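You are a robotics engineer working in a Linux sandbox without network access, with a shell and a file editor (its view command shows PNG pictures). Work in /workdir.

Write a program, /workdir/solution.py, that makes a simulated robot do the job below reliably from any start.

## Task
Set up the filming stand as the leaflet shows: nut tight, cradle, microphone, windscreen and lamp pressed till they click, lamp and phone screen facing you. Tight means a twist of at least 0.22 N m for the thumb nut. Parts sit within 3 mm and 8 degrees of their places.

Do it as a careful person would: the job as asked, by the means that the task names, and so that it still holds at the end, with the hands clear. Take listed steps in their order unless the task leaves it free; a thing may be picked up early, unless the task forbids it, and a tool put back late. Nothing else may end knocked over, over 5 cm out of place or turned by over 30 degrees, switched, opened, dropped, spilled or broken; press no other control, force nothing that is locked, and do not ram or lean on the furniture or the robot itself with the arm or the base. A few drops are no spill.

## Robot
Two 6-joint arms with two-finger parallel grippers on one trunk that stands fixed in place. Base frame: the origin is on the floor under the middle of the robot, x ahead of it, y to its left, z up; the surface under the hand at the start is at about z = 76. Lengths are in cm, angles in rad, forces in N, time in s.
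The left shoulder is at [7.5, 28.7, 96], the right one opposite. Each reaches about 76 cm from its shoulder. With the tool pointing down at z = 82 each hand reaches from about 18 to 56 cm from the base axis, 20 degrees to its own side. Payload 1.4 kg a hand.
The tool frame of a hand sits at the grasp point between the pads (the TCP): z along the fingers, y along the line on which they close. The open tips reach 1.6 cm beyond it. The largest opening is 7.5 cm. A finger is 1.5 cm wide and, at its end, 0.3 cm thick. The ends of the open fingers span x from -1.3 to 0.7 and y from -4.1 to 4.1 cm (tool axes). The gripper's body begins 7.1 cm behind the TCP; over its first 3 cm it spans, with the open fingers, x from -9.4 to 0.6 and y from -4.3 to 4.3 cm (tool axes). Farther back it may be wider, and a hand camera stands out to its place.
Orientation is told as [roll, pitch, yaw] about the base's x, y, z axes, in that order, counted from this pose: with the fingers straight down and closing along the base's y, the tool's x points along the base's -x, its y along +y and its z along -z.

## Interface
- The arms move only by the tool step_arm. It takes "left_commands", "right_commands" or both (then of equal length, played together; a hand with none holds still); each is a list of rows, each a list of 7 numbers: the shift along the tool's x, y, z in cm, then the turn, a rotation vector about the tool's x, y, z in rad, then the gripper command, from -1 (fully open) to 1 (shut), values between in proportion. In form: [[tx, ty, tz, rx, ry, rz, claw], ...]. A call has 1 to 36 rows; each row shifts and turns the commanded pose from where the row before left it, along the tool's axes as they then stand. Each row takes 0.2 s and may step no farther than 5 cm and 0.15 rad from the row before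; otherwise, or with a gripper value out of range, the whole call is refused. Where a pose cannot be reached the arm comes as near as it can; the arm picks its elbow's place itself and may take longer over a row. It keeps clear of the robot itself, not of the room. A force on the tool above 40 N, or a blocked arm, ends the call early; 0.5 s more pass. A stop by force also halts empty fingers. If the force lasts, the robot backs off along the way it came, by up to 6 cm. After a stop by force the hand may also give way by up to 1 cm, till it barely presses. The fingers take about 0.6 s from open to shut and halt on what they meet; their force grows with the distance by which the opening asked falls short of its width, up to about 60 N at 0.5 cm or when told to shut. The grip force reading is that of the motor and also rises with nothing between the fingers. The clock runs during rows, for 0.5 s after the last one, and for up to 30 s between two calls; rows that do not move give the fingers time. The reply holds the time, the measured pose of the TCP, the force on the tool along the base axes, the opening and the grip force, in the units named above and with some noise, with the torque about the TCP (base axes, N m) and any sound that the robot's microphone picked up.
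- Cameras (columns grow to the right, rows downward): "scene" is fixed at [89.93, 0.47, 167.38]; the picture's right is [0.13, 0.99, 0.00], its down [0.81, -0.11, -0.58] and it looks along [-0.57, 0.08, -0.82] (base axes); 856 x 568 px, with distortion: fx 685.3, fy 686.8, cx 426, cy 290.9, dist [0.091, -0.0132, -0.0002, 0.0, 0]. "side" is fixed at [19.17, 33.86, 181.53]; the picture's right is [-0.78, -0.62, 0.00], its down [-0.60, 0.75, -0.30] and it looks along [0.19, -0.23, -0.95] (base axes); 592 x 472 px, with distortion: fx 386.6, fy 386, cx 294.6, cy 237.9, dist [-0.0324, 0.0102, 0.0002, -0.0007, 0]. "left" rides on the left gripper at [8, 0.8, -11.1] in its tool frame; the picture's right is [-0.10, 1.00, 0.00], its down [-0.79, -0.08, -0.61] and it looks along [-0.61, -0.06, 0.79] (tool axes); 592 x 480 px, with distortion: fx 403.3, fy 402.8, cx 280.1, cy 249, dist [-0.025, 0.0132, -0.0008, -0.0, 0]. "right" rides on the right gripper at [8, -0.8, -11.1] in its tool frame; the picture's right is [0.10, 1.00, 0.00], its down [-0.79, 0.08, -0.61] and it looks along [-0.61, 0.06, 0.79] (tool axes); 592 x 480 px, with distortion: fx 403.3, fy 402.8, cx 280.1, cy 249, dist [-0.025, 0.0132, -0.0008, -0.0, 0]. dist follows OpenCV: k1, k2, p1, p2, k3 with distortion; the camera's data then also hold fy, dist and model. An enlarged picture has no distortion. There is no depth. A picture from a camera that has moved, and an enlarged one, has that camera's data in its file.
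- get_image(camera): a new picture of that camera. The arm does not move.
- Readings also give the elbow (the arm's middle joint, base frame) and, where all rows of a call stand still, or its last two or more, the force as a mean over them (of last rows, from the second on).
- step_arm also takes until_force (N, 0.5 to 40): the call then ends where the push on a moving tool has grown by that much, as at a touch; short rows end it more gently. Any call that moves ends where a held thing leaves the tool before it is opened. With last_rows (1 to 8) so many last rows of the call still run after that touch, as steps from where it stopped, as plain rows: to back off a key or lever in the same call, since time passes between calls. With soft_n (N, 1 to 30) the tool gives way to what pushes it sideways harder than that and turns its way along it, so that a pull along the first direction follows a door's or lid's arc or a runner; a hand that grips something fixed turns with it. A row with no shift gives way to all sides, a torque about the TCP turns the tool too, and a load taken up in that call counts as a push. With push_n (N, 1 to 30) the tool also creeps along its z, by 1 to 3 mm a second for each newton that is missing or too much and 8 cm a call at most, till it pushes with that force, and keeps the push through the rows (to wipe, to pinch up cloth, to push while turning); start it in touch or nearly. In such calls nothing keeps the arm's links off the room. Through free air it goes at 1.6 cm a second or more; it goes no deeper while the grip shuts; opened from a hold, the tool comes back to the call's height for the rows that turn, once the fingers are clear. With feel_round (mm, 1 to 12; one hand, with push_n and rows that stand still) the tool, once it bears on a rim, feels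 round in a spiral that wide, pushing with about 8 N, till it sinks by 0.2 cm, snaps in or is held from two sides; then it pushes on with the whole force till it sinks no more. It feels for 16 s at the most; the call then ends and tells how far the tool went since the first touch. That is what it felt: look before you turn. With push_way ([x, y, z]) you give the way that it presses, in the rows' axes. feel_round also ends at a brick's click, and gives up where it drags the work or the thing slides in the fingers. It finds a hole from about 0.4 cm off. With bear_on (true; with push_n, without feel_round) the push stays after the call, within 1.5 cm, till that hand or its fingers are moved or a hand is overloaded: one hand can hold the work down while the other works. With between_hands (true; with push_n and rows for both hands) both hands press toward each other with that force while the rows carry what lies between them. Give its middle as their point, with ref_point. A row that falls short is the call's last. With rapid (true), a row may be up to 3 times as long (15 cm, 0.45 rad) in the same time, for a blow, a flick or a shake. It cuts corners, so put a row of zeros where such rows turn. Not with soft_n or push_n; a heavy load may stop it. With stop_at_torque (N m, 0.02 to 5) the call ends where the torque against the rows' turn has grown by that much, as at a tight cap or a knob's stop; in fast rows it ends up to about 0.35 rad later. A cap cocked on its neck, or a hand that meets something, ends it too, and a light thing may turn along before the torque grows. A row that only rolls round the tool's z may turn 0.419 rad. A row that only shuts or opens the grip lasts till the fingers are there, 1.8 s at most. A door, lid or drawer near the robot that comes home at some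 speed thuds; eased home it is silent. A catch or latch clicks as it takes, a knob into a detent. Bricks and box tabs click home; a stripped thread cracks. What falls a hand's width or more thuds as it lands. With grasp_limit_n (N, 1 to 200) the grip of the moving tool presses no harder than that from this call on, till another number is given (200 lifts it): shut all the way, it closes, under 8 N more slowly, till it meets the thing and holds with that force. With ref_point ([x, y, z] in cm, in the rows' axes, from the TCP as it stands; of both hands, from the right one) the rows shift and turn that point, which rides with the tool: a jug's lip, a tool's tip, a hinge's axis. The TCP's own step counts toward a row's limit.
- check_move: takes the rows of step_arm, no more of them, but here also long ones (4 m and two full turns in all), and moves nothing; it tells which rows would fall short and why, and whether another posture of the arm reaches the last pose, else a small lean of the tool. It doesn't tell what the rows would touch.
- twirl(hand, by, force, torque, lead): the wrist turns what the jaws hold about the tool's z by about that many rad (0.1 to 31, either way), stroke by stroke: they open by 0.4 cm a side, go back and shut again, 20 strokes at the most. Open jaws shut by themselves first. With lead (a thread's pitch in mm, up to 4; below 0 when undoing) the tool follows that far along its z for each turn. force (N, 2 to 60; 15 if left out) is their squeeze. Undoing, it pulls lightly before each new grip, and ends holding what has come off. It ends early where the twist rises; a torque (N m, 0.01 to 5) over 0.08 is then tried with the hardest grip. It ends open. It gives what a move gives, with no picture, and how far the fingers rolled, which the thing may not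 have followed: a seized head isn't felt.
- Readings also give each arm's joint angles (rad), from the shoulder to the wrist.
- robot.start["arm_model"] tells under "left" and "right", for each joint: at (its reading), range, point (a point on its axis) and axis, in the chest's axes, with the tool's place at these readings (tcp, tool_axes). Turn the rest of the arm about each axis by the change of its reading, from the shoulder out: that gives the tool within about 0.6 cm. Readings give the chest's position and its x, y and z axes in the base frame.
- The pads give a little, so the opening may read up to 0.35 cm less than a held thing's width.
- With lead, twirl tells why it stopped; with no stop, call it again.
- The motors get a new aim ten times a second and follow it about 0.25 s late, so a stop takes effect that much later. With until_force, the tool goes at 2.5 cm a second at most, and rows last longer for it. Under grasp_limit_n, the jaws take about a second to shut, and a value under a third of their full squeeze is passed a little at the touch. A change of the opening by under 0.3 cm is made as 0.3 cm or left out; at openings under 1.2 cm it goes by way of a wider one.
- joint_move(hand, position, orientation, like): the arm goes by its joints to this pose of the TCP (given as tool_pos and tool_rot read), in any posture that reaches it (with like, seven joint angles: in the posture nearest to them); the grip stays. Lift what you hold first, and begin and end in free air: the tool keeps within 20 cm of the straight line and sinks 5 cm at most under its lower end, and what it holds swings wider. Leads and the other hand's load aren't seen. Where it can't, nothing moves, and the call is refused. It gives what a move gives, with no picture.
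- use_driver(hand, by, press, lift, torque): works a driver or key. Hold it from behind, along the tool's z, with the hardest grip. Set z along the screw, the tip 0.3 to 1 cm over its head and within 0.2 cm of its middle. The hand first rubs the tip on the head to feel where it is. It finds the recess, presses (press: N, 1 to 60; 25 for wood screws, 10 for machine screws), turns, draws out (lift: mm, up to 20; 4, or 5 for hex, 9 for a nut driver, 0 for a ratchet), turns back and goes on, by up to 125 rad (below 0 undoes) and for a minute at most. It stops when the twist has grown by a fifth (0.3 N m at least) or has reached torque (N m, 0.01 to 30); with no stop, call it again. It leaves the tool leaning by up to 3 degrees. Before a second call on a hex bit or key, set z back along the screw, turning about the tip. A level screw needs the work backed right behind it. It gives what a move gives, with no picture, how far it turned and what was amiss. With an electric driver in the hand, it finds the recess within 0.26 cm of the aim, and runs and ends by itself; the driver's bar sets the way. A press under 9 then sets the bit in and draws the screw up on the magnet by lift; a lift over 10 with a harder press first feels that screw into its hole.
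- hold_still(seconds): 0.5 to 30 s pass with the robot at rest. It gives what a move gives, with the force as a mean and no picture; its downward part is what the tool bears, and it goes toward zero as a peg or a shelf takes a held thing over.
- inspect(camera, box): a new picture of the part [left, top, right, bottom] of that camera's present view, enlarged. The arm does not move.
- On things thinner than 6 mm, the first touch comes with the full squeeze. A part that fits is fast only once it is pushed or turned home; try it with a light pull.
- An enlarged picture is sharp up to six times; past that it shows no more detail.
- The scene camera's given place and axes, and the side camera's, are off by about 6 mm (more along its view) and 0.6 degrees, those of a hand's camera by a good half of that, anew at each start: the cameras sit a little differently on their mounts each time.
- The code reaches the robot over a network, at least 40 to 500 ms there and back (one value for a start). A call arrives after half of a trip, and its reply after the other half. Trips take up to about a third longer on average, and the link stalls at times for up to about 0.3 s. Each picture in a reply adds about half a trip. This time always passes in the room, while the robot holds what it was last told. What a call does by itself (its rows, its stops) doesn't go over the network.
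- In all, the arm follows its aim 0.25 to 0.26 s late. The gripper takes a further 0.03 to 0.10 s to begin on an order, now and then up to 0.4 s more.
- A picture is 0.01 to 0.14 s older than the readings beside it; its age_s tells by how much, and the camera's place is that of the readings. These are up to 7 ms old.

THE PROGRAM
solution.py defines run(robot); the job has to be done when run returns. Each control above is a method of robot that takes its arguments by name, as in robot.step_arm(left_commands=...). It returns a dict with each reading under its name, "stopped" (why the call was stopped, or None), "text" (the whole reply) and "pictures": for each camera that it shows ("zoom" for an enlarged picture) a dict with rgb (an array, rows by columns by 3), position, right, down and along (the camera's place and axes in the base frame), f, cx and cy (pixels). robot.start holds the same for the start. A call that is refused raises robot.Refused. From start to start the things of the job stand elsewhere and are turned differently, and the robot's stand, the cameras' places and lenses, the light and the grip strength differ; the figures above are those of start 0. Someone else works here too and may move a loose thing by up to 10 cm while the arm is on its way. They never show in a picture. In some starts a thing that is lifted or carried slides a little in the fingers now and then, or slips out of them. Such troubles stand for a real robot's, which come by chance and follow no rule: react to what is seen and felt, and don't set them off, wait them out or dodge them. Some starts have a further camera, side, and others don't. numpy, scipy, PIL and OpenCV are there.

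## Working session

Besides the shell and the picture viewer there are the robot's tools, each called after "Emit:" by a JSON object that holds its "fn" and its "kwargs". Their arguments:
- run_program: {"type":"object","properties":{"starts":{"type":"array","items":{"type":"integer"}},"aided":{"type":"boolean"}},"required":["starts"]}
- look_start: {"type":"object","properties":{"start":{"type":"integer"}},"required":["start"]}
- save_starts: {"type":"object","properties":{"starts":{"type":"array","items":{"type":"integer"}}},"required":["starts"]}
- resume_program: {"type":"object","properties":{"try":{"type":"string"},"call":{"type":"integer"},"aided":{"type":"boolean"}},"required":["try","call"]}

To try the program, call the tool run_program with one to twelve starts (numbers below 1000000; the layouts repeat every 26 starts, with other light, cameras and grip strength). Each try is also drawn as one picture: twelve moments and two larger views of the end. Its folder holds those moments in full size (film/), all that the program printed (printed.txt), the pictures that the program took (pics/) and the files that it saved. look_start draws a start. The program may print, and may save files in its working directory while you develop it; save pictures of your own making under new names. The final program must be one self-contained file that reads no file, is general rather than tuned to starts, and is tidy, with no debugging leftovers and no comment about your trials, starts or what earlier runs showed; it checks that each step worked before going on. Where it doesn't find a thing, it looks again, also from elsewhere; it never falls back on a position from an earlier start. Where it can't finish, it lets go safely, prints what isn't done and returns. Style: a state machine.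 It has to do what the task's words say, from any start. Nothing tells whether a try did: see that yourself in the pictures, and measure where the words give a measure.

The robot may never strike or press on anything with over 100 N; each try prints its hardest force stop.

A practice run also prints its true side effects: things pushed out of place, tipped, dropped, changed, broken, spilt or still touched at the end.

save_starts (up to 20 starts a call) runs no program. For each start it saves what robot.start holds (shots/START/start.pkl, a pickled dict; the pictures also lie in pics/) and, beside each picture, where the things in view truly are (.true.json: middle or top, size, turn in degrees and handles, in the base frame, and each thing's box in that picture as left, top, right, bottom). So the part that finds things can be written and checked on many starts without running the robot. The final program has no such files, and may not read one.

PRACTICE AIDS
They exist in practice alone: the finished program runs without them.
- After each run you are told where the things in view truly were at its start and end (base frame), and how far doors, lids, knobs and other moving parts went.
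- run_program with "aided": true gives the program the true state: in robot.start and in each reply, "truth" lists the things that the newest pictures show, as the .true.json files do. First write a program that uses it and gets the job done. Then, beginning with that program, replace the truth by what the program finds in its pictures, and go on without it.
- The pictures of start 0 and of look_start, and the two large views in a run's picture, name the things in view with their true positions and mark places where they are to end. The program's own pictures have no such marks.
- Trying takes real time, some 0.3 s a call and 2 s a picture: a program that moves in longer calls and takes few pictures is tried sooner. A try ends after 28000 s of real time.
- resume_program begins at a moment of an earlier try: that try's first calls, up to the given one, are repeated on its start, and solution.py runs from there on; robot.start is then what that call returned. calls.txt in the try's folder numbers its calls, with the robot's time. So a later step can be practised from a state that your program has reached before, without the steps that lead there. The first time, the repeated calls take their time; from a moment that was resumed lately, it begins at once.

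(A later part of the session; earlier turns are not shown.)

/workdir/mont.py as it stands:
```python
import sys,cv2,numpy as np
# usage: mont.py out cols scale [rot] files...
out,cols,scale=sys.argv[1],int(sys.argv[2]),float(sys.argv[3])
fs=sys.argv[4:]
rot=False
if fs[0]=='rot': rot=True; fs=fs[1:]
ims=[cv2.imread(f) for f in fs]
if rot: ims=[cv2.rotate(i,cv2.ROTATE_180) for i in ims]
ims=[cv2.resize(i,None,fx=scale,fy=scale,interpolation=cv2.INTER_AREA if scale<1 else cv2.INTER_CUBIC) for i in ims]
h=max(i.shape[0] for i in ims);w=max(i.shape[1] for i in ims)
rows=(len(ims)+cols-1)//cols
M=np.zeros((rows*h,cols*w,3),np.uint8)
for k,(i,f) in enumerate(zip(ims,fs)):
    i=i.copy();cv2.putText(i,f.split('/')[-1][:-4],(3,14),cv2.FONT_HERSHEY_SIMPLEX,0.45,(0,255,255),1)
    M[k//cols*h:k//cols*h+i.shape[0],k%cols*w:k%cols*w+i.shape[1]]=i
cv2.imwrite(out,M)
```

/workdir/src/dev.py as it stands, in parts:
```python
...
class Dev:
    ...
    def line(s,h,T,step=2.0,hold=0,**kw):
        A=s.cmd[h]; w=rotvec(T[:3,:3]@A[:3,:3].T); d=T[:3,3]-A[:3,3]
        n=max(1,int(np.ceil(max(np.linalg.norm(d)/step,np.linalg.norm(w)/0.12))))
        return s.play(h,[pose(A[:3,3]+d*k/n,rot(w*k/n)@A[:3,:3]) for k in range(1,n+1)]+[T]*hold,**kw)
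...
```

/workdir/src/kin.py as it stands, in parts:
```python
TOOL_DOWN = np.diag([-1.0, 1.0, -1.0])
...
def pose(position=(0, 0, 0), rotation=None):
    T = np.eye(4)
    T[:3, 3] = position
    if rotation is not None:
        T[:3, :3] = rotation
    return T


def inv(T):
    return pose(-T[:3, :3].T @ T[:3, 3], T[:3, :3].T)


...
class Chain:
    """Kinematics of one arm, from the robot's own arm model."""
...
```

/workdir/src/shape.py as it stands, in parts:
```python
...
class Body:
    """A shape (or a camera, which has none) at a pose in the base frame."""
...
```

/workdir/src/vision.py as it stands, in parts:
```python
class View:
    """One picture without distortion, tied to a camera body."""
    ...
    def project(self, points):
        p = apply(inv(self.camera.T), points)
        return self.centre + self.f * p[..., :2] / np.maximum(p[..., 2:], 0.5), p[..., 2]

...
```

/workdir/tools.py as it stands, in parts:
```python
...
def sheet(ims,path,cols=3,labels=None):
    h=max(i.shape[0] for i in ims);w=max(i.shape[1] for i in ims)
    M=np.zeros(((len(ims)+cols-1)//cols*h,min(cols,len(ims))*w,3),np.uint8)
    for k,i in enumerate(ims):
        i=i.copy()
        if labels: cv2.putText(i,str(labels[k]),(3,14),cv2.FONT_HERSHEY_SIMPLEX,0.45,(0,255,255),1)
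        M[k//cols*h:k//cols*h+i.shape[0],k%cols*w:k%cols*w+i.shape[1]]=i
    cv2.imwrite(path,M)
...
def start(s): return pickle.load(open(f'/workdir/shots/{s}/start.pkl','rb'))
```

```bash
cd /workdir && cat tools.py cad0.py cad.json cadfit.py
```

```text
import pickle,json,glob,os,sys,time
for _f in ('head','kin','shape','vision'): exec(open(f'/workdir/src/{_f}.py').read())
np.set_printoptions(precision=2,suppress=True,linewidth=170)
def overlay(view,bodies,others=(),scale=1,flip=True):
    im=cv2.resize(np.clip(view.rgb,0,255).astype(np.uint8)[:,:,::-1],None,fx=scale,fy=scale,interpolation=cv2.INTER_CUBIC).copy()
    for b in bodies:
        o=Outline(view,b,others or bodies,4.0)
        if len(o)<2: continue
        o.place().candidates(4); g,t=o.misfit(1.8)
        for p,tt in zip(o.uv,t):
            u,v=np.round((p+.5)*scale-.5).astype(int); cv2.circle(im,(u,v),1 if scale>1 else 0,(0,255,0) if tt>.35 else (255,0,255),-1)
            if scale==1: im[v:v+2,u:u+1]=(0,255,0) if tt>.35 else (255,0,255)
    return cv2.rotate(im,cv2.ROTATE_180) if flip else im
def sheet(ims,path,cols=3,labels=None):
    h=max(i.shape[0] for i in ims);w=max(i.shape[1] for i in ims)
    M=np.zeros(((len(ims)+cols-1)//cols*h,min(cols,len(ims))*w,3),np.uint8)
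    for k,i in enumerate(ims):
        i=i.copy()
        if labels: cv2.putText(i,str(labels[k]),(3,14),cv2.FONT_HERSHEY_SIMPLEX,0.45,(0,255,255),1)
        M[k//cols*h:k//cols*h+i.shape[0],k%cols*w:k%cols*w+i.shape[1]]=i
    cv2.imwrite(path,M)
def truth(s):
    T={}
    for f in glob.glob(f'/workdir/shots/{s}/pics/*.true.json'):
        for t in json.load(open(f))['things']: T[t['name'].split()[-1]]=t
    return T
def start(s): return pickle.load(open(f'/workdir/shots/{s}/start.pkl','rb'))
# parametric CAD used for measuring
P=dict(foot_d=12,foot_w=19,foot_h=1.6,foot_c=1.8,foot_f=0.25,post_x=2.5,fl_r=2.0,fl_z0=1.8,fl_z=2.2,ph_z=0.0,lamp_x=0.0,col_r=1.3,col_z=6.1,
 key_n=1.8,key_f=1.3,key_x0=-0.7,key_x1=0.7,key_z=6.8,key_t=7.05,key_i=0.15,th_r=0.58,th_z=9.0,sp_d=0.65,sp_w=0.9,sp_z=11.2,sp_i=0.1,
 ring_x=-2.5,ring_y=0,ring_i=0.1,ring_o=0.35,ring_h=0.35,
 egg_a=2.5,egg_b=1.6,egg_k=0.2,egg_h=1.2,btn_y=0.7,btn_r=0.75,btn_h=1.25,
 bar_l=11.9,bar_r=-15.9,bar_w=3.0,bar_cx=0.7,bar_cy=0.7,hole_n=1.95,hole_f=1.4,hole_x0=-0.75,hole_x1=0.75,mic_y=10.5,mic_hole=0.45,red_i=0.55,red_o=1.05,sq_y=-13.5,sq=1.15,
 rest_a=7,rest_b=-9,rest_w=1.0,rest_l=6,rest_h=1.0,
 b1x=-4,b1y=-22,b1d=3,b1w=4.4,b1h=1.3,b1s=1.2,b2x=-4,b2y=18,b2d=3.0,b2w=3.0,b2h=1.3,b2r=0.45,
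 pb_d=9.4,pb_w=2.8,pb_h=2.0,lb_r=2.0,lb_h=1.2,
 nut_r=1.72,nut_h=1.5,nut_i=0.62,nut_c=0.08,
 cr_w=7.9,cr_d=1.6,cr_h=3.2,cr_p=0.9,cr_s=1.05,cr_sw=7.4,cr_sd=1.0,cr_i=0.1,
 m_r=1.05,m_h=4.3,m_p=0.9,m_pr=0.4,m_pc=0.28,m_pz=0.3,m_b0=3.4,m_b1=3.8,m_hr=0.85,m_hz=5.9,m_tr=0.65,m_t=6.2,
 w_r=1.7,w_z1=2.6,w_r2=1.45,w_z2=3.4,w_r3=0.8,w_z3=3.9,w_h=4.0,w_r0=1.6,w_z0=0.15,
 ph_w=7.2,ph_d=0.8,ph_h=14.7,ph_f=0.2,sc_w=6.7,sc_h=14.2,
 l_z=11.1,l_o=8.0,l_i=5.7,l_x0=-1.2,l_x1=1.1,l_xm=-0.5,l_c=0.3,l_e=0.6,l_q=0.03,st_r=1.1,st_z=3.2)
def egg(p):
    a=np.arange(16)*2*np.pi/16
    return np.c_[p['egg_b']*np.sin(a)*(1-p['egg_k']*np.cos(a)),-p['egg_a']*np.cos(a)]
def trap(n,f,x0,x1): return np.array([[x1,f/2],[x0,n/2],[x0,-n/2],[x1,-f/2]])
def build(p,name):
    s=Shape(); g=lambda *k:[p[i] for i in k]
    if name=='foot':
        T=pose([p['post_x'],0,0])
        s.loft(prism(rectangle(p['foot_d'],p['foot_w'],p['foot_c']),rounded(0,p['foot_h'],p['foot_f'])),DARK)
        s.loft(lathe([(p['fl_r'],p['foot_h']),(p['fl_r'],p['fl_z0']),(p['col_r'],p['fl_z'])]),DARK,T,base=DARK)
        s.loft(lathe([(p['col_r'],p['fl_z']),(p['col_r'],p['col_z']-.1),(p['col_r']-.1,p['col_z'])]),DARK,T,base=DARK)
        s.loft(prism(trap(*g('key_n','key_f','key_x0','key_x1')),[(0,p['col_z']),(0,p['key_z']),(p['key_i'],p['key_t'])]),METAL,T,base=DARK)
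        s.loft(lathe([(p['th_r'],p['key_t']),(p['th_r'],p['th_z'])]),METAL,T,base=METAL)
        s.loft(prism(rectangle(p['sp_d'],p['sp_w']),[(0,p['th_z']+.2),(0,p['sp_z']),(p['sp_i'],11.4)]),METAL,T,base=METAL)
        z=p['foot_h']
        s.loft(prism(egg(p),[(-p['ring_o'],z),(-p['ring_o'],z+p['ring_h']),(-p['ring_i'],z+p['ring_h']),(-p['ring_i'],z),(0.3,z)]),[RED,RED,RED,DARK],pose([p['ring_x'],p['ring_y'],0]),solid=False,base=DARK)
    if name=='remote':
        s.loft(prism(egg(p),[(0,0),(0,p['egg_h'])]),LIGHT).mark(circle(p['btn_r'])+[0,p['btn_y']],p['btn_h'],RED,LIGHT)
    if name=='bar':
        w=p['bar_w']/2
        s.loft(prism(np.array([[w,p['bar_r']],[w,p['bar_l']-p['bar_cy']],[w-p['bar_cx'],p['bar_l']],[-w+p['bar_cx'],p['bar_l']],[-w,p['bar_l']-p['bar_cy']],[-w,p['bar_r']]]),[(0,0),(0,1)]),METAL)
        s.mark(trap(*g('hole_n','hole_f','hole_x0','hole_x1')),1,DARK,METAL).mark(rectangle(p['sq'],p['sq'])+[0,p['sq_y']],1,DARK,METAL)
        c=[0,p['mic_y']]
        s.mark(circle(p['red_o'])+c,1.02,RED,METAL).mark(circle(p['red_i'])+c,1.02,METAL,RED).mark(circle(p['mic_hole'])+c,1,DARK,METAL)
    if name=='board':
        s.loft(prism(rectangle(34,86),[(0,-.9),(0,0)]),METAL)
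        for k in 'ab': s.loft(prism(rectangle(p['rest_l'],p['rest_w']),[(0,0),(0,p['rest_h']-.1),(.1,p['rest_h'])]),WOOD,pose([-12,p['rest_'+k],0]),base=METAL)
        T=pose([p['b1x'],p['b1y'],0]); s.loft(prism(rectangle(p['b1d'],p['b1w']),[(0,0),(0,p['b1h'])]),WOOD,T,base=METAL).mark(rectangle(p['b1s'],p['b1s']),p['b1h'],DARK,METAL,T)
        T=pose([p['b2x'],p['b2y'],0]); s.loft(prism(rectangle(p['b2d'],p['b2w']),[(0,0),(0,p['b2h'])]),WOOD,T,base=METAL).mark(circle(p['b2r']),p['b2h'],DARK,METAL,T)
        s.loft(prism(rectangle(p['pb_d'],p['pb_w']),[(0,0),(0,p['pb_h'])]),WOOD,pose([7.5,-32,0]),base=METAL)
        s.loft(lathe([(p['lb_r'],0),(p['lb_r'],p['lb_h'])]),WOOD,pose([7,30,0]),base=METAL)
    if name=='nut':
        r,h,c=g('nut_r','nut_h','nut_c'); s.loft(lathe([(r-c,0),(r,c),(r,h-c),(r-c,h)]),RED).mark(circle(p['nut_i']),h,DARK,METAL)
    if name=='cradle':
        s.loft(prism(rectangle(p['cr_d'],p['cr_w']),[(0,0),(0,p['cr_h'])]),DARK).mark(rectangle(p['cr_sd'],p['cr_sw']),p['cr_h'],DARK,METAL)
        s.loft(prism(rectangle(p['cr_s'],p['cr_s']),[(p['cr_i'],-p['cr_p']),(0,-p['cr_p']+.25),(0,0)]),METAL)
    if name=='mic':
        r=p['m_r']
        s.loft(lathe([(r-.08,0),(r,.08),(r,p['m_b0']),(r,p['m_b1']),(r,p['m_h']-.08),(r-.08,p['m_h'])]),[DARK,DARK,RED,DARK,DARK])
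        s.loft(lathe([(p['m_pc'],-p['m_p']),(p['m_pr'],-p['m_p']+p['m_pz']),(p['m_pr'],0)]),METAL)
        s.loft(lathe([(p['m_hr'],p['m_h']),(p['m_hr'],p['m_hz']),(p['m_tr'],p['m_t'])]),METAL,base=DARK)
    if name=='wind':
        s.loft(lathe([(p['w_r0'],0),(p['w_r'],p['w_z0']),(p['w_r'],p['w_z1']),(p['w_r2'],p['w_z2']),(p['w_r3'],p['w_z3']),(0.05,p['w_h'])]),RED)
    if name=='phone':
        T=pose([0,0,p['ph_h']/2],rot(-Y*np.pi/2)); f=p['ph_f']
        s.loft(prism(rectangle(p['ph_h'],p['ph_w'],f+.02,3),rounded(-p['ph_d']/2,p['ph_d']/2,f)),RED,T).mark(rectangle(p['sc_h'],p['sc_w']),p['ph_d']/2,DARK,RED,T)
    if name=='lamp':
        T=pose([0,0,p['l_z']],rot(-Y*np.pi/2)); o,i,c=g('l_o','l_i','l_c'); f,b,m=-p['l_x0'],-p['l_x1'],-p['l_xm']
        e=p['l_e'];k=.293;q=p['l_q']
        prof=[(i+e,b),(o-e,b),(o-k*e,b+k*e),(o,b+e),(o,m),(o-q,m+.01),(o-q,f-c),(o-q-k*c,f-k*c),(o-q-c,f),(i+q+c,f),(i+q+k*c,f-k*c),(i+q,f-c),(i+q,m+.01),(i,m),(i,b+e),(i+k*e,b+k*e),(i+e,b)]
        R=lathe(prof,64); s.loft(R,[DARK]*5+[LIGHT]*7+[DARK]*4,T,solid=False); s.drawn=s.tones[:,0]!=s.tones[:,1]
        for k in range(0,64,4): s.solid(R[:,[k,(k+4)%64]]*[1.0,1.0,1],T)
        s.loft(lathe([(p['st_r'],0),(p['st_r'],p['st_z'])]),DARK,pose([p['lamp_x'],0,0]))
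    return s
{"foot_d": 12, "foot_w": 19, "foot_h": 1.4282654418647454, "foot_c": 1.8184797771795937, "foot_f": 0.1647593662393514, "post_x": 2.798744003806371, "fl_r": 1.9854560994076422, "fl_z0": 1.8182411006744597, "fl_z": 2.2289913337869818, "ph_z": 0.0, "lamp_x": -0.010616778532442323, "col_r": 1.2914862143570622, "col_z": 6.071601224961687, "key_n": 1.8830345758478944, "key_f": 1.1857445720481001, "key_x0": -0.7440860731356878, "key_x1": 0.423688040294451, "key_z": 6.753285629748997, "key_t": 7.028911723246779, "key_i": 0.08631808688569592, "th_r": 0.5886528334289631, "th_z": 8.989032198989333, "sp_d": 0.544270469900677, "sp_w": 1.001727572823361, "sp_z": 11.25087013042899, "sp_i": 0.0830333718067435, "ring_x": -2.79249350958505, "ring_y": 0.004466070613730094, "ring_i": 0.05409580432298229, "ring_o": 0.36758440949777066, "ring_h": 0.39950736403513937, "egg_a": 2.5, "egg_b": 1.6509213224757258, "egg_k": 0.2184251694886766, "egg_h": 1.1671344595336521, "btn_y": 0.7111807246575291, "btn_r": 0.8017396457725061, "btn_h": 1.2412900597464056, "bar_l": 11.90878027074495, "bar_r": -15.90243922588319, "bar_w": 3.0, "bar_cx": 0.6977690387283451, "bar_cy": 0.6096242351582775, "hole_n": 2.0114089328713893, "hole_f": 1.2609699606693152, "hole_x0": -0.7485452333278392, "hole_x1": 0.7322441771634418, "mic_y": 10.50732358314863, "mic_hole": 0.43530657554780394, "red_i": 0.5473766440920063, "red_o": 1.0607028235715203, "sq_y": -13.461650500093352, "sq": 1.1535509012180194, "rest_a": 7.001434704279024, "rest_b": -8.992601555990635, "rest_w": 0.9498662296121467, "rest_l": 5.949052226726852, "rest_h": 1.064661506000005, "b1x": -4.005680750355449, "b1y": -22.004414774657135, "b1d": 3.205779457656316, "b1w": 4.407067356683449, "b1h": 1.2090972187101447, "b1s": 1.133710836145971, "b2x":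 -4.008503814516747, "b2y": 18.010090463914207, "b2d": 3.2025866864494423, "b2w": 3.202093216155087, "b2h": 1.2249554596865462, "b2r": 0.4688877260586307, "pb_d": 9.206627691942014, "pb_w": 2.797655661567456, "pb_h": 2.2123282370992134, "lb_r": 2.17406209638564, "lb_h": 1.1786306361371128, "nut_r": 1.7345551147690317, "nut_h": 1.5192277015121918, "nut_i": 0.6182372543173184, "nut_c": 0.1233867316269578, "cr_w": 7.9, "cr_d": 1.5876056650599681, "cr_h": 3.164390362857789, "cr_p": 0.9120085492769094, "cr_s": 1.1152884346294407, "cr_sw": 7.275486543641085, "cr_sd": 0.9239480948087286, "cr_i": 0.06760717481416077, "m_r": 1.0311421793199622, "m_h": 4.019012828049369, "m_p": 0.8986065256782158, "m_pr": 0.35786978724934887, "m_pc": 0.29275904352361964, "m_pz": 0.18929540344702733, "m_b0": 3.0170889529202713, "m_b1": 3.3347981897948404, "m_hr": 0.8029253043217492, "m_hz": 5.784977577386768, "m_tr": 0.5194958892664552, "m_t": 6.219117155218774, "w_r": 1.7011892666356923, "w_z1": 2.1948639050135856, "w_r2": 1.5516887749744428, "w_z2": 3.105089357860666, "w_r3": 1.0901423873197569, "w_z3": 3.7709359755428675, "w_h": 4.0, "w_r0": 1.4991008824371905, "w_z0": 0.30005529288396604, "ph_w": 7.2, "ph_d": 0.7977479268389317, "ph_h": 14.7, "ph_f": 0.31081060118960535, "sc_w": 6.9552136720052085, "sc_h": 14.00225420235117, "l_z": 11.350595362016573, "l_o": 8.0, "l_i": 5.611472277243174, "l_x0": -1.056249234257761, "l_x1": 0.9576191293556857, "l_xm": -0.3906022460525809, "l_c": 0.4082035077003638, "l_e": 0.2833283632337248, "l_q": -0.003365315662302709, "st_r": 1.1827182553715923, "st_z": 3.2}exec(open('tools.py').read()); exec(open('cad0.py').read())
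if os.path.exists('cad.json'): P.update(json.load(open('cad.json')))
NAMES=['foot','bar','board','phone','lamp','remote','nut','cradle','mic','wind']
S={n:build(P,n) for n in NAMES}
def world(s,S):
    t=truth(s);b=np.array([*t['board']['centre'][:2],76.9]); yaw=lambda a:rot(Z*np.radians(a)); xy=lambda n:np.array([*t[n]['centre'][:2],76.9])
    B=dict(board=pose(b),foot=pose(b+[5,0,0]),bar=pose(b+[-12,1,1]),phone=pose(b+[7.5,-32,0],yaw(90)),lamp=pose(b+[7,30,1.2]),
      nut=pose(xy('nut')),wind=pose(xy('windscreen')),remote=pose(xy('remote'),yaw(t['remote']['yaw']+90)))
    B['cradle']=pose(xy('cradle')+[0,0,.8],yaw(t['cradle']['yaw']-90)@rot(Y*np.pi/2))@pose([0,0,-1.15])
    B['mic']=pose(xy('microphone')+[0,0,1.05],yaw(t['microphone']['yaw'])@rot(Y*np.pi/2))@pose([0,0,-2.65])
    return {n:Body(n,S[n],T) for n,T in B.items()}
def shots(run):
    L=pickle.load(open(run+'/log.pkl','rb')); out=[]; scene=None
    for e in L:
        if e['cam']=='scene':
            if scene is None: scene=dict(tag='scene',views=[View(e['pic'])],e=e); out.append(scene)
            else: scene['views'].append(View(e['pic'],scene['views'][0].camera))
        elif e['box'] is None: out.append(dict(tag=e['tag'],views=[View(e['pic'])],e=e))
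        else: out[-1]['views'].append(View(e['pic'],out[-1]['views'][0].camera))
    for s in out: s['cam']=s['views'][0].camera; s['nom']=s['cam'].T.copy()
    return out

def bundle(groups,keys,tol,iters=2,damp=0.15):
    """groups: list of (pairs,freedoms,others,state); Schur-eliminates each group's poses."""
    global S
    D={}
    for k in keys:
        q=dict(P);q[k]+=1e-3
        for n in NAMES:
            if k in USES[n]: D[k,n]=(build(q,n).ends-S[n].ends)/1e-3
    H=np.eye(len(keys))/damp**2;g=np.zeros(len(keys));qs=[]
    for F in groups:
        for _,b in F.pairs: b.shape=S[b.name]
        qs.append(F.refine((tol,)*iters,7.0))
        if not qs[-1]: continue
        n=len(F.state);A=np.eye(n);Bm=np.zeros((n,len(keys)));a=-F.state.copy()
        for o in F.last:
            gaps,tr=o.misfit(tol);w=tr*o.weight/1.2**2
            Jp=np.einsum('ni,nij->nj',o.normal,F.jacobian(o))
            m=np.einsum('ni,nij->nj',o.normal,o.motion)@o.body.T[:3,:3]
            Jk=np.zeros((len(o),len(keys)))
            for j,k in enumerate(keys):
                if (k,o.body.name) in D:
                    d=D[k,o.body.name][o.edge];Jk[:,j]=(m*(d[:,0]+(d[:,1]-d[:,0])*o.frac[:,None])).sum(1)
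            A+=(Jp.T*w)@Jp;Bm+=(Jp.T*w)@Jk;a+=(Jp.T*w)@gaps;H+=(Jk.T*w)@Jk;g+=(Jk.T*w)@gaps
        H-=Bm.T@np.linalg.solve(A,Bm);g-=Bm.T@np.linalg.solve(A,a)
    d=np.linalg.solve(H,g)
    for k,x in zip(keys,d): P[k]+=x
    S={n:build(P,n) for n in NAMES}
    for F in groups:
        for b in F.others: b.shape=S.get(b.name,b.shape)
    json.dump(P,open('cad.json','w'))
    return np.mean(qs),dict(zip(keys,np.sqrt(np.diag(np.linalg.inv(H)))))
class Spy(dict):
    def __getitem__(s,k): s.used.add(k); return dict.__getitem__(s,k)
USES={}
for n in NAMES:
    sp=Spy(P);sp.used=set();build(sp,n);USES[n]=sp.used
def loose(B,seen=None):
    out=[]
    for n in ('remote','nut','cradle','mic','wind'): out.append(Freedom(B[n],[.04,.04,0.002 if n!='mic' else .03],[0.01,0.01,.5] if n!='mic' else [.3,.3,.5]))
    out.append(Freedom(B['phone'],[.03,.03,.001],.2)); out.append(Freedom(B['lamp'],[.02,.02,.001],.2))
    return out
```

View /workdir/start0/pics/000_scene.png

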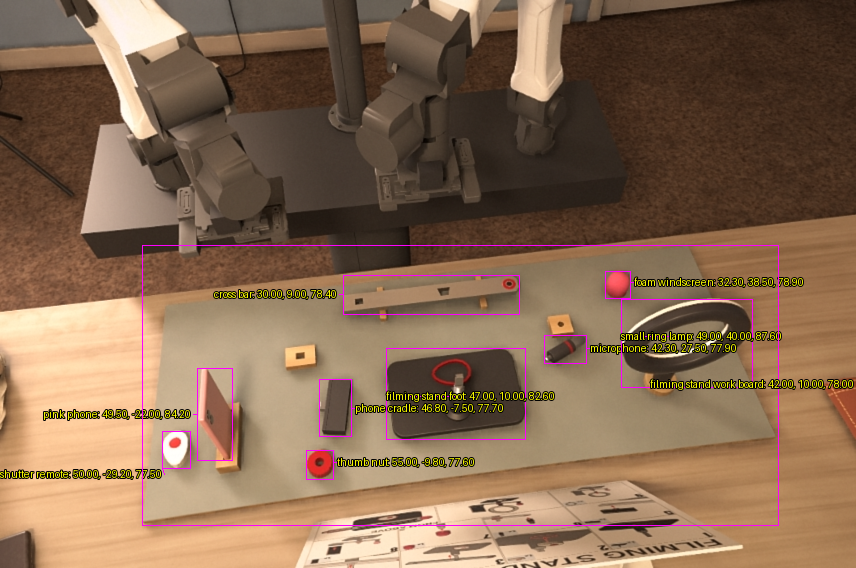

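```bash
cd /workdir && ls runs runs/011_start12 v | head -120; cat exp.py
```

```text
runs:
002_start1
004_start1
005_start1
006_start1
007_start1
008_start1
009_start1
010_start1
010_start12
010_start13
011_start12

runs/011_start12:
00_w7.5.png
01_w7.5z.png
02_w5.png
03_w5z.png
04_w3.png
05_w3z.png
06_w1.2.png
07_w1.2z.png
08_w0.png
09_w0z.png
10_downs.png
11_downt.png
12_downl.png
13_down0s.png
14_down0t.png
15_down0l.png
16_flats.png
17_flatt.png
18_flatl.png
calls.txt
film
film.png
hist.pkl
log.pkl
log.txt
pics
printed.txt
solution.py

v:
a.png
b.png
c.png
o_006_1_0_0.png
o_006_1_10_0.png
o_006_1_11_0.png
o_006_1_12_0.png
o_006_1_13_0.png
o_006_1_14_0.png
o_006_1_15_0.png
o_006_1_16_0.png
o_006_1_17_0.png
o_006_1_1_0.png
o_006_1_2_0.png
o_006_1_3_0.png
o_006_1_4_0.png
o_006_1_5_0.png
o_006_1_6_0.png
o_006_1_7_0.png
o_006_1_8_0.png
o_006_1_9_0.png
o_010_12_13_0.png
o_010_12_14_0.png
o_010_12_20_0.png
o_010_12_26_0.png
o_010_12_29_0.png
o_010_12_35_0.png
o_010_12_42_0.png
o_010_12_43_0.png
o_010_12_49_0.png
o_010_12_55_0.png
o_010_12_58_0.png
o_010_12_6_0.png
o_010_13_13_0.png
o_010_13_14_0.png
o_010_13_20_0.png
o_010_13_26_0.png
o_010_13_29_0.png
o_010_13_35_0.png
o_010_13_42_0.png
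o_010_13_43_0.png
o_010_13_49_0.png
o_010_13_55_0.png
o_010_13_58_0.png
o_010_13_6_0.png
o_010_1_13_0.png
o_010_1_14_0.png
o_010_1_20_0.png
o_010_1_26_0.png
o_010_1_29_0.png
o_010_1_35_0.png
o_010_1_42_0.png
o_010_1_43_0.png
o_010_1_49_0.png
o_010_1_55_0.png
o_010_1_58_0.png
o_010_1_6_0.png
def run(robot):
    D=Dev(robot)
    b=np.array([42,5,76.9])
    park={'left':pose([20,36,101],tool_axes(10,15)),'right':pose([20,-36,101],tool_axes(-10,15))}
    D.jmove('left',park['left']); D.jmove('right',park['right'])
    h='right'
    D.jmove(h,pose([33,-12,84],tool_axes(20,-8)))
    for w in (7.5,5,3,1.2,0):
        D.grip(h,w,5); D.snap(h,f'w{w}'); D.snap(h,f'w{w}z',[150,160,420,380])
    D.grip(h,7.5,3)
    # the right gripper seen by the left camera and by the scene camera
    for tag,R in (('down',tool_axes(90,0)),('down0',tool_axes(0,0)),('flat',tool_axes(30,80,-90))):
        D.jmove(h,pose([33,-10,92],tool_axes(30,10))); D.jmove(h,pose([36,-8,88 if tag!='flat' else 93],R))
        P=apply(D.T(h),[0,0,-7])
        D.zoom('scene',robot.start['pictures']['scene'],P,13,tag+'s'); D.zoom('side',robot.start['pictures']['side'],P,13,tag+'t')
        T=D.lookpose('left',P,-65,55,36,off=30); D.out(D.chain['left'].margin(T),T[:3,3])
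        D.jmove('left',T); D.snap('left',tag+'l'); D.jmove('left',park['left'])
    # small steps
    T=pose([38,-12,88],tool_axes(10,30)); D.jmove(h,T); D.say(h,'start')
    for ax in (0,1,2):
        for d in [.1]*7+[-.1]*12+[.1]*5:
            T=T.copy(); T[ax,3]+=d; D.line(h,T); D.say(h,f'step{ax}')
    for k in range(3): D.r=robot.hold_still(seconds=2); D.say(h,'hold')
    # pressing on the foot
    D.grip(h,0,2)
    for lean,hd in ((10,30),(35,30),(35,-10)):
        T=pose([45,0,80.8],tool_axes(hd,lean)); U=T.copy(); U[2,3]=86; D.jmove(h,U); D.line(h,T,hold=2); D.say(h,'press')
        for k in range(7):
            T=T.copy(); T[2,3]-=1; D.line(h,T,hold=3); D.say(h,'press')
            if D.r['stopped'] or abs(D.r[h+'_wrist_force'][2])>28: break
        D.line(h,U)
    D.save()
```

```bash
cd /workdir && R=runs/011_start12 && python3 mont.py v/a.png 2 1.0 rot $R/00_w7.5.png $R/02_w5.png $R/04_w3.png $R/08_w0.png && python3 mont.py v/b.png 3 0.8 $R/10_downs.png $R/13_down0s.png $R/16_flats.png $R/11_downt.png $R/14_down0t.png $R/17_flatt.png && python3 mont.py v/c.png 3 1.0 rot $R/12_downl.png $R/15_down0l.png $R/18_flatl.png
```

```text
(no output)
```

View /workdir/v/a.png

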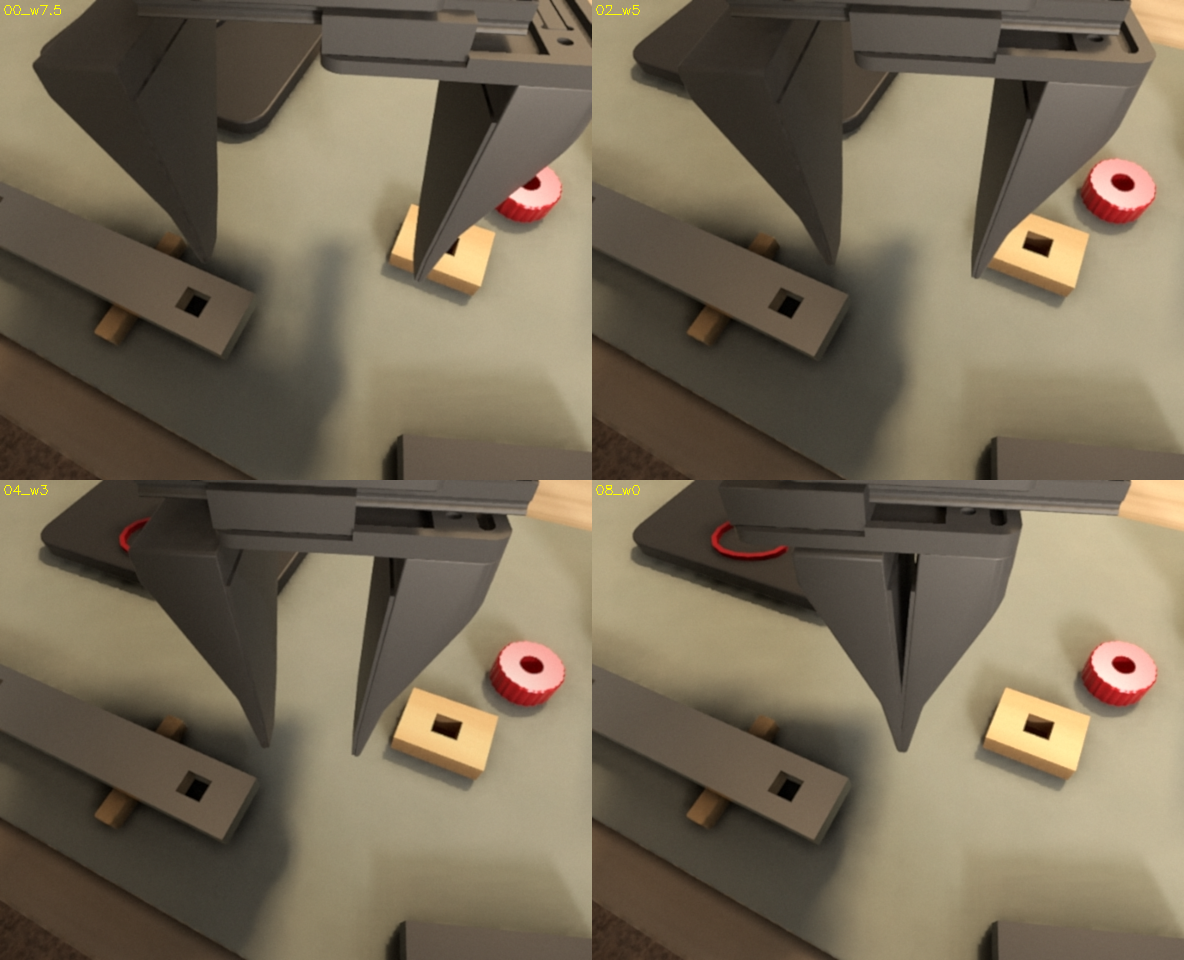

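View /workdir/v/b.png

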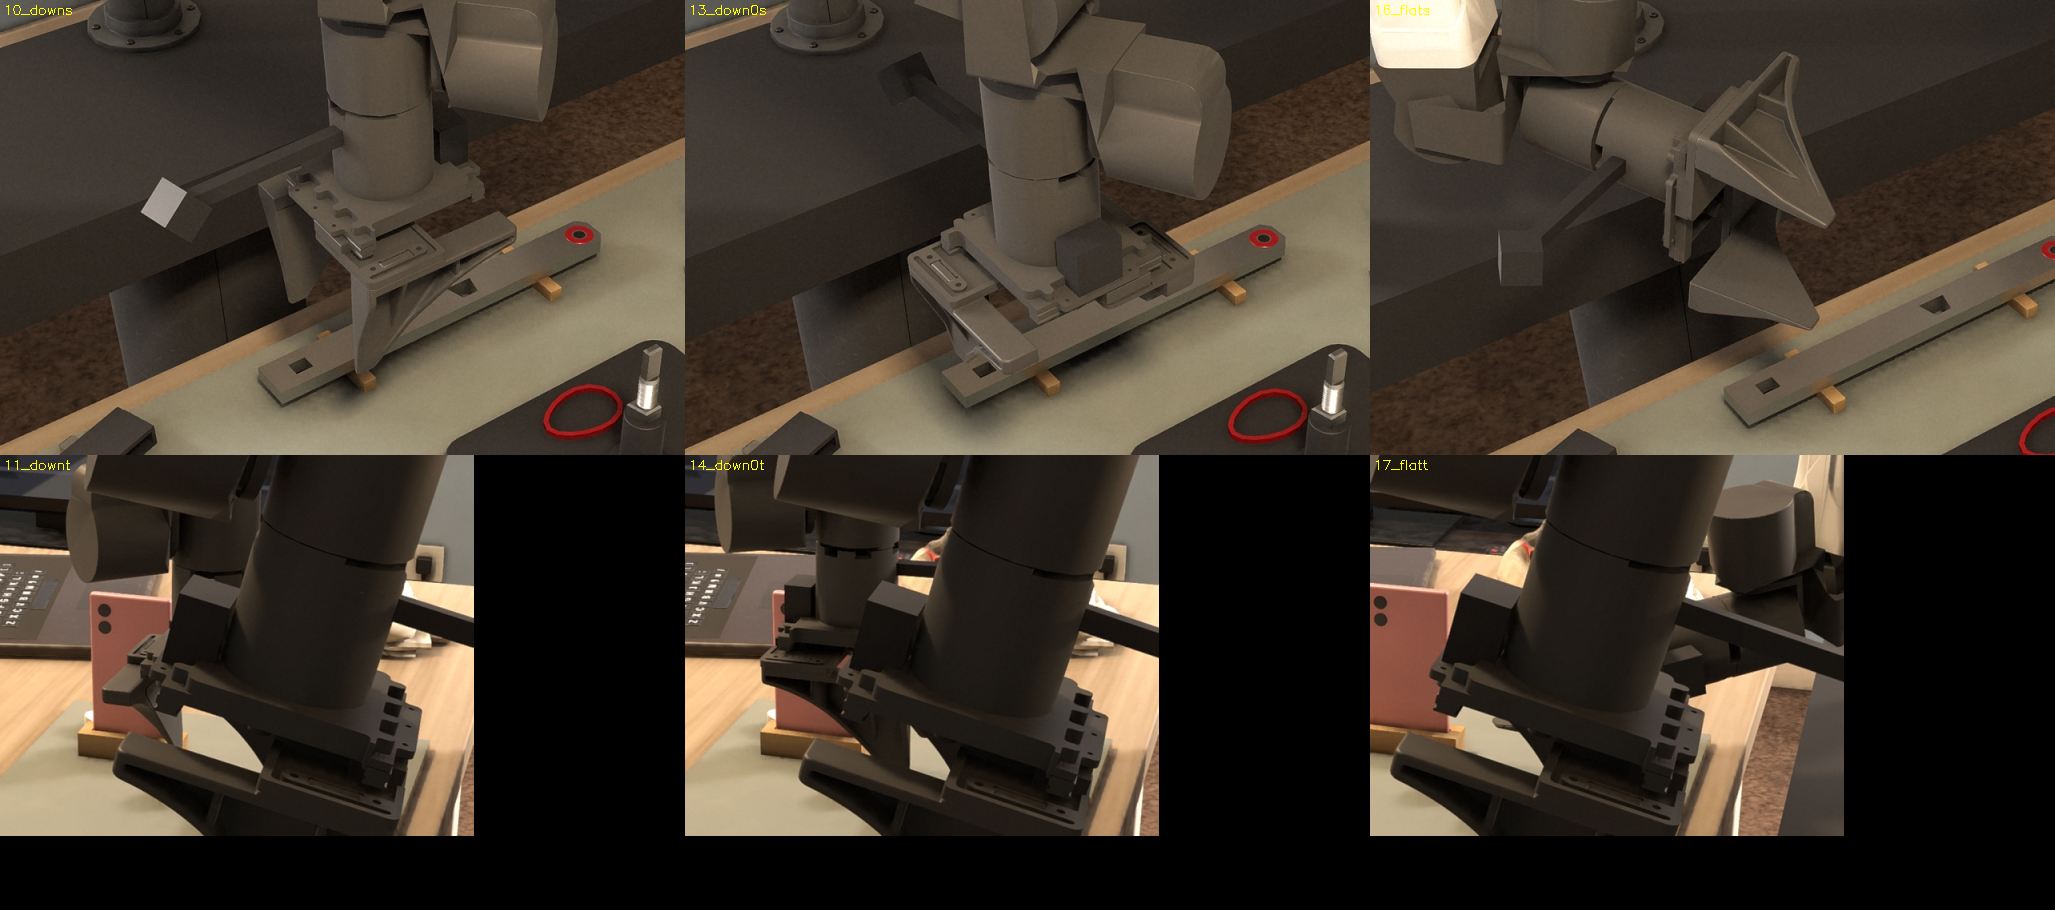

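View /workdir/v/c.png

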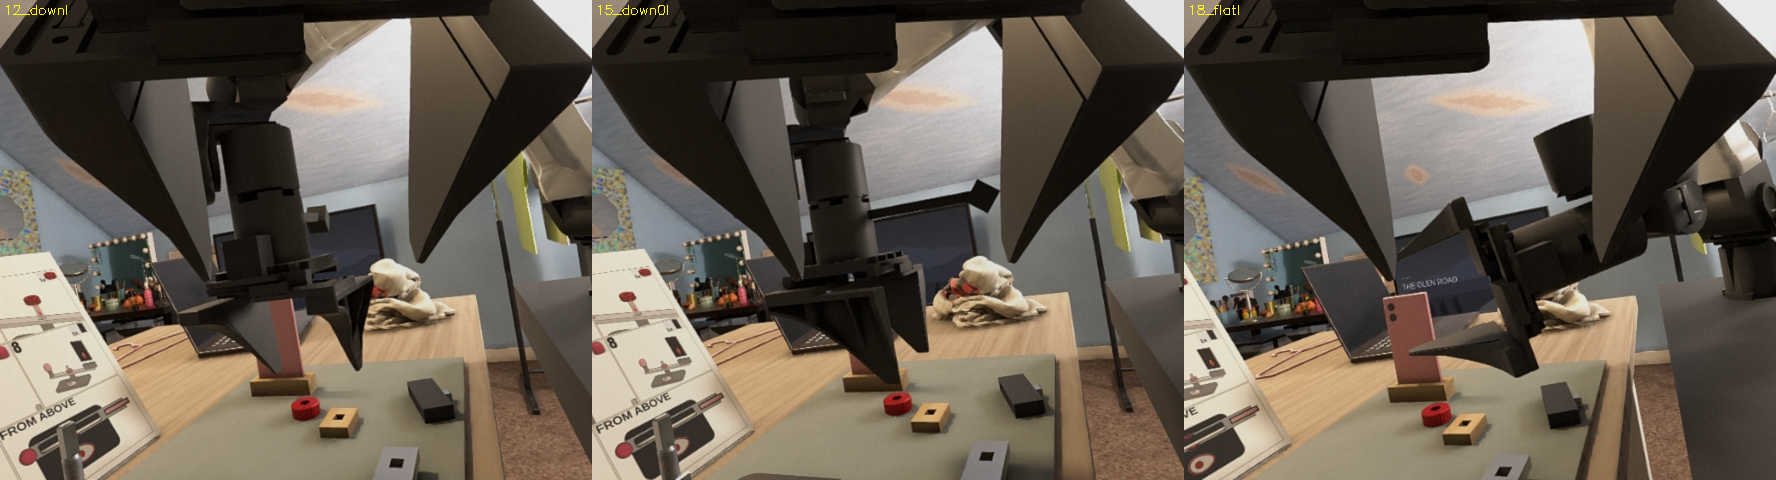

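```bash
cd /workdir && cat > t8.py <<'E'
exec(open('tools.py').read())
L=pickle.load(open('runs/011_start12/log.pkl','rb'))
ims=[]
for k in (1,3,5,9):
    v=View(L[k]['pic']); im=np.clip(255*(np.asarray(L[k]['pic']['rgb'],float)/255)**0.6,0,255).astype(np.uint8)[:,:,::-1].copy()
    im=cv2.resize(im,None,fx=1.5,fy=1.5,interpolation=cv2.INTER_CUBIC)
    for u in range(0,600,50):
        cv2.putText(im,str(u),(int(u*1.5),12),0,0.4,(0,255,255),1); cv2.line(im,(int(u*1.5),0),(int(u*1.5),20),(0,255,255),1)
        cv2.putText(im,str(u),(0,int(u*1.5)),0,0.4,(0,255,255),1); cv2.line(im,(0,int(u*1.5)),(30,int(u*1.5)),(0,255,255),1)
    ims.append(im); print(L[k]['tag'],L[k]['read']['right_grip_width'],v.f,v.centre,v.size)
sheet(ims,'v/a.png',2)
E
python3 t8.py
```

```text
w7.5z 7.5 879.5 [284.5 194.3] [592 483]
w5z 4.99 879.5 [284.5 194.3] [592 483]
w3z 3.0 879.5 [284.5 194.3] [592 483]
w0z 0.0 879.5 [284.5 194.3] [592 483]
```

View /workdir/v/a.png

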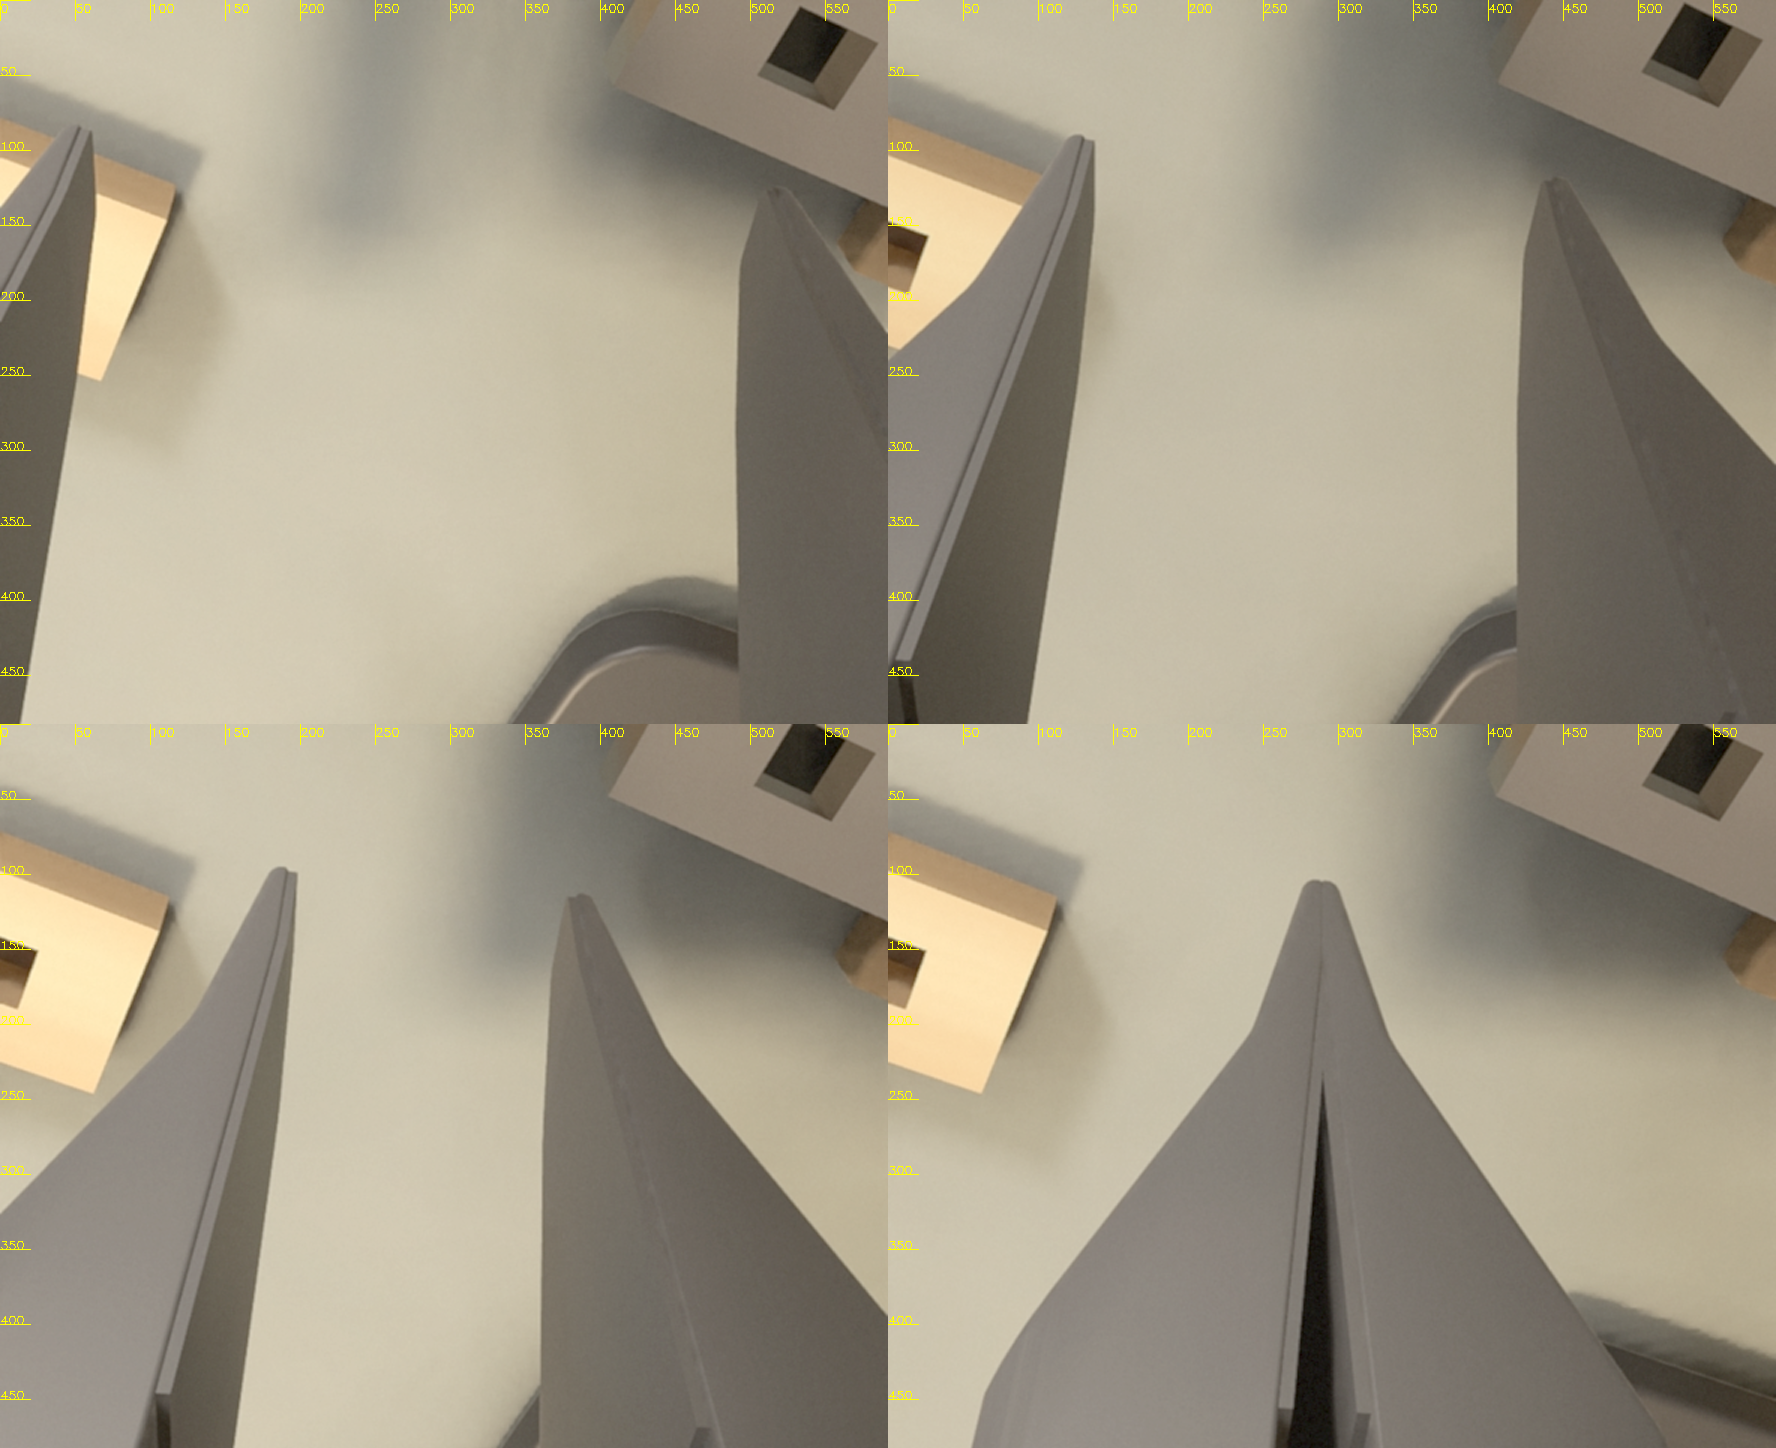

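```bash
cd /workdir && cat > t8.py <<'E'
exec(open('tools.py').read())
L=pickle.load(open('runs/011_start12/log.pkl','rb'))
def Tread(r,h): return pose(r[h+'_tool_pos'],Rotation.from_euler('xyz',r[h+'_tool_rot']).as_matrix()@TOOL_DOWN)
v=View(L[1]['pic']); C=inv(Tread(L[1]['read'],'right'))@v.camera.T; print(C)
obs={'tip':[(7.5,-1,60.7,87.3),(7.5,1,512,126.7),(4.99,-1,137.3,94),(4.99,1,438.7,120.7),(3,-1,198,99.3),(3,1,379.3,116),(0,1,288.7,104.7)],
'far':[(7.5,-1,64,143),(7.5,1,493.3,178.7),(4.99,1,424,173.3),(3,1,368,165)],
'kink':[(4.99,-1,53.3,192),(4.99,1,514.7,223.3),(3,-1,131.3,194),(3,1,446.7,219.3),(0,-1,242.7,207.3),(0,1,336,212.7)],
'root':[(4.99,-1,15.3,439.3),(3,-1,114,446.7),(3,1,464,469.3),(0,-1,270,456.7),(0,1,312.7,459.3)]}
from scipy.optimize import least_squares
cam=Body('c',T=C); v.camera=cam
def res(p):
    out=[]
    for i,k in enumerate(obs):
        x,y,z=p[1+3*i:4+3*i]
        for w,s,a,b in obs[k]: out+=list(v.project(np.array([x,s*(y+w/2)+p[0],z]))[0]-[a,b])
    return np.array(out)
r=least_squares(res,np.zeros(13)); print(r.x[0],r.x[1:].reshape(-1,3),r.fun.round(1))
H=pickle.load(open('runs/011_start12/hist.pkl','rb')); st=start(12)
ch=Chain(st['arm_model']['right'],np.array(st['chest position']))
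import matplotlib; 
E
python3 t8.py; python3 -c "import matplotlib; print(matplotlib.__version__)"
```

```text
[[  0.1   -0.79  -0.61   8.07]
 [  1.     0.08   0.06  -0.83]
 [ -0.    -0.61   0.79 -11.02]
 [  0.     0.     0.     1.  ]]
-0.007455763405472383 [[ 0.45 -0.02  1.2 ]
 [-0.77  0.01  1.39]
 [ 0.63  0.65 -1.68]
 [ 0.67  0.23 -5.7 ]] [-3.9  0.5 -0.5 -1.2 -1.9  0.4 -1.7 -1.4 -0.9  0.2 -2.  -1.6 -2.4  2.1 -2.3  0.2 -0.  -1.4 -1.1 -1.5 -1.3  2.3  3.  -1.4  1.8  2.1 -0.2  2.3 -1.   0.8 -0.3 -2.6  1.5
 -0.8 -0.   2.1  3.8  0.7  0.2 -1.7 -0.3 -0.4  3.7 -0.3]Traceback (most recent call last):
  File "/workdir/t8.py", line 20, in <module>
    import matplotlib;
    ^^^^^^^^^^^^^^^^^
ModuleNotFoundError: No module named 'matplotlib'
Traceback (most recent call last):
  File "<string>", line 1, in <module>
    import matplotlib; print(matplotlib.__version__)
    ^^^^^^^^^^^^^^^^^
ModuleNotFoundError: No module named 'matplotlib'
```

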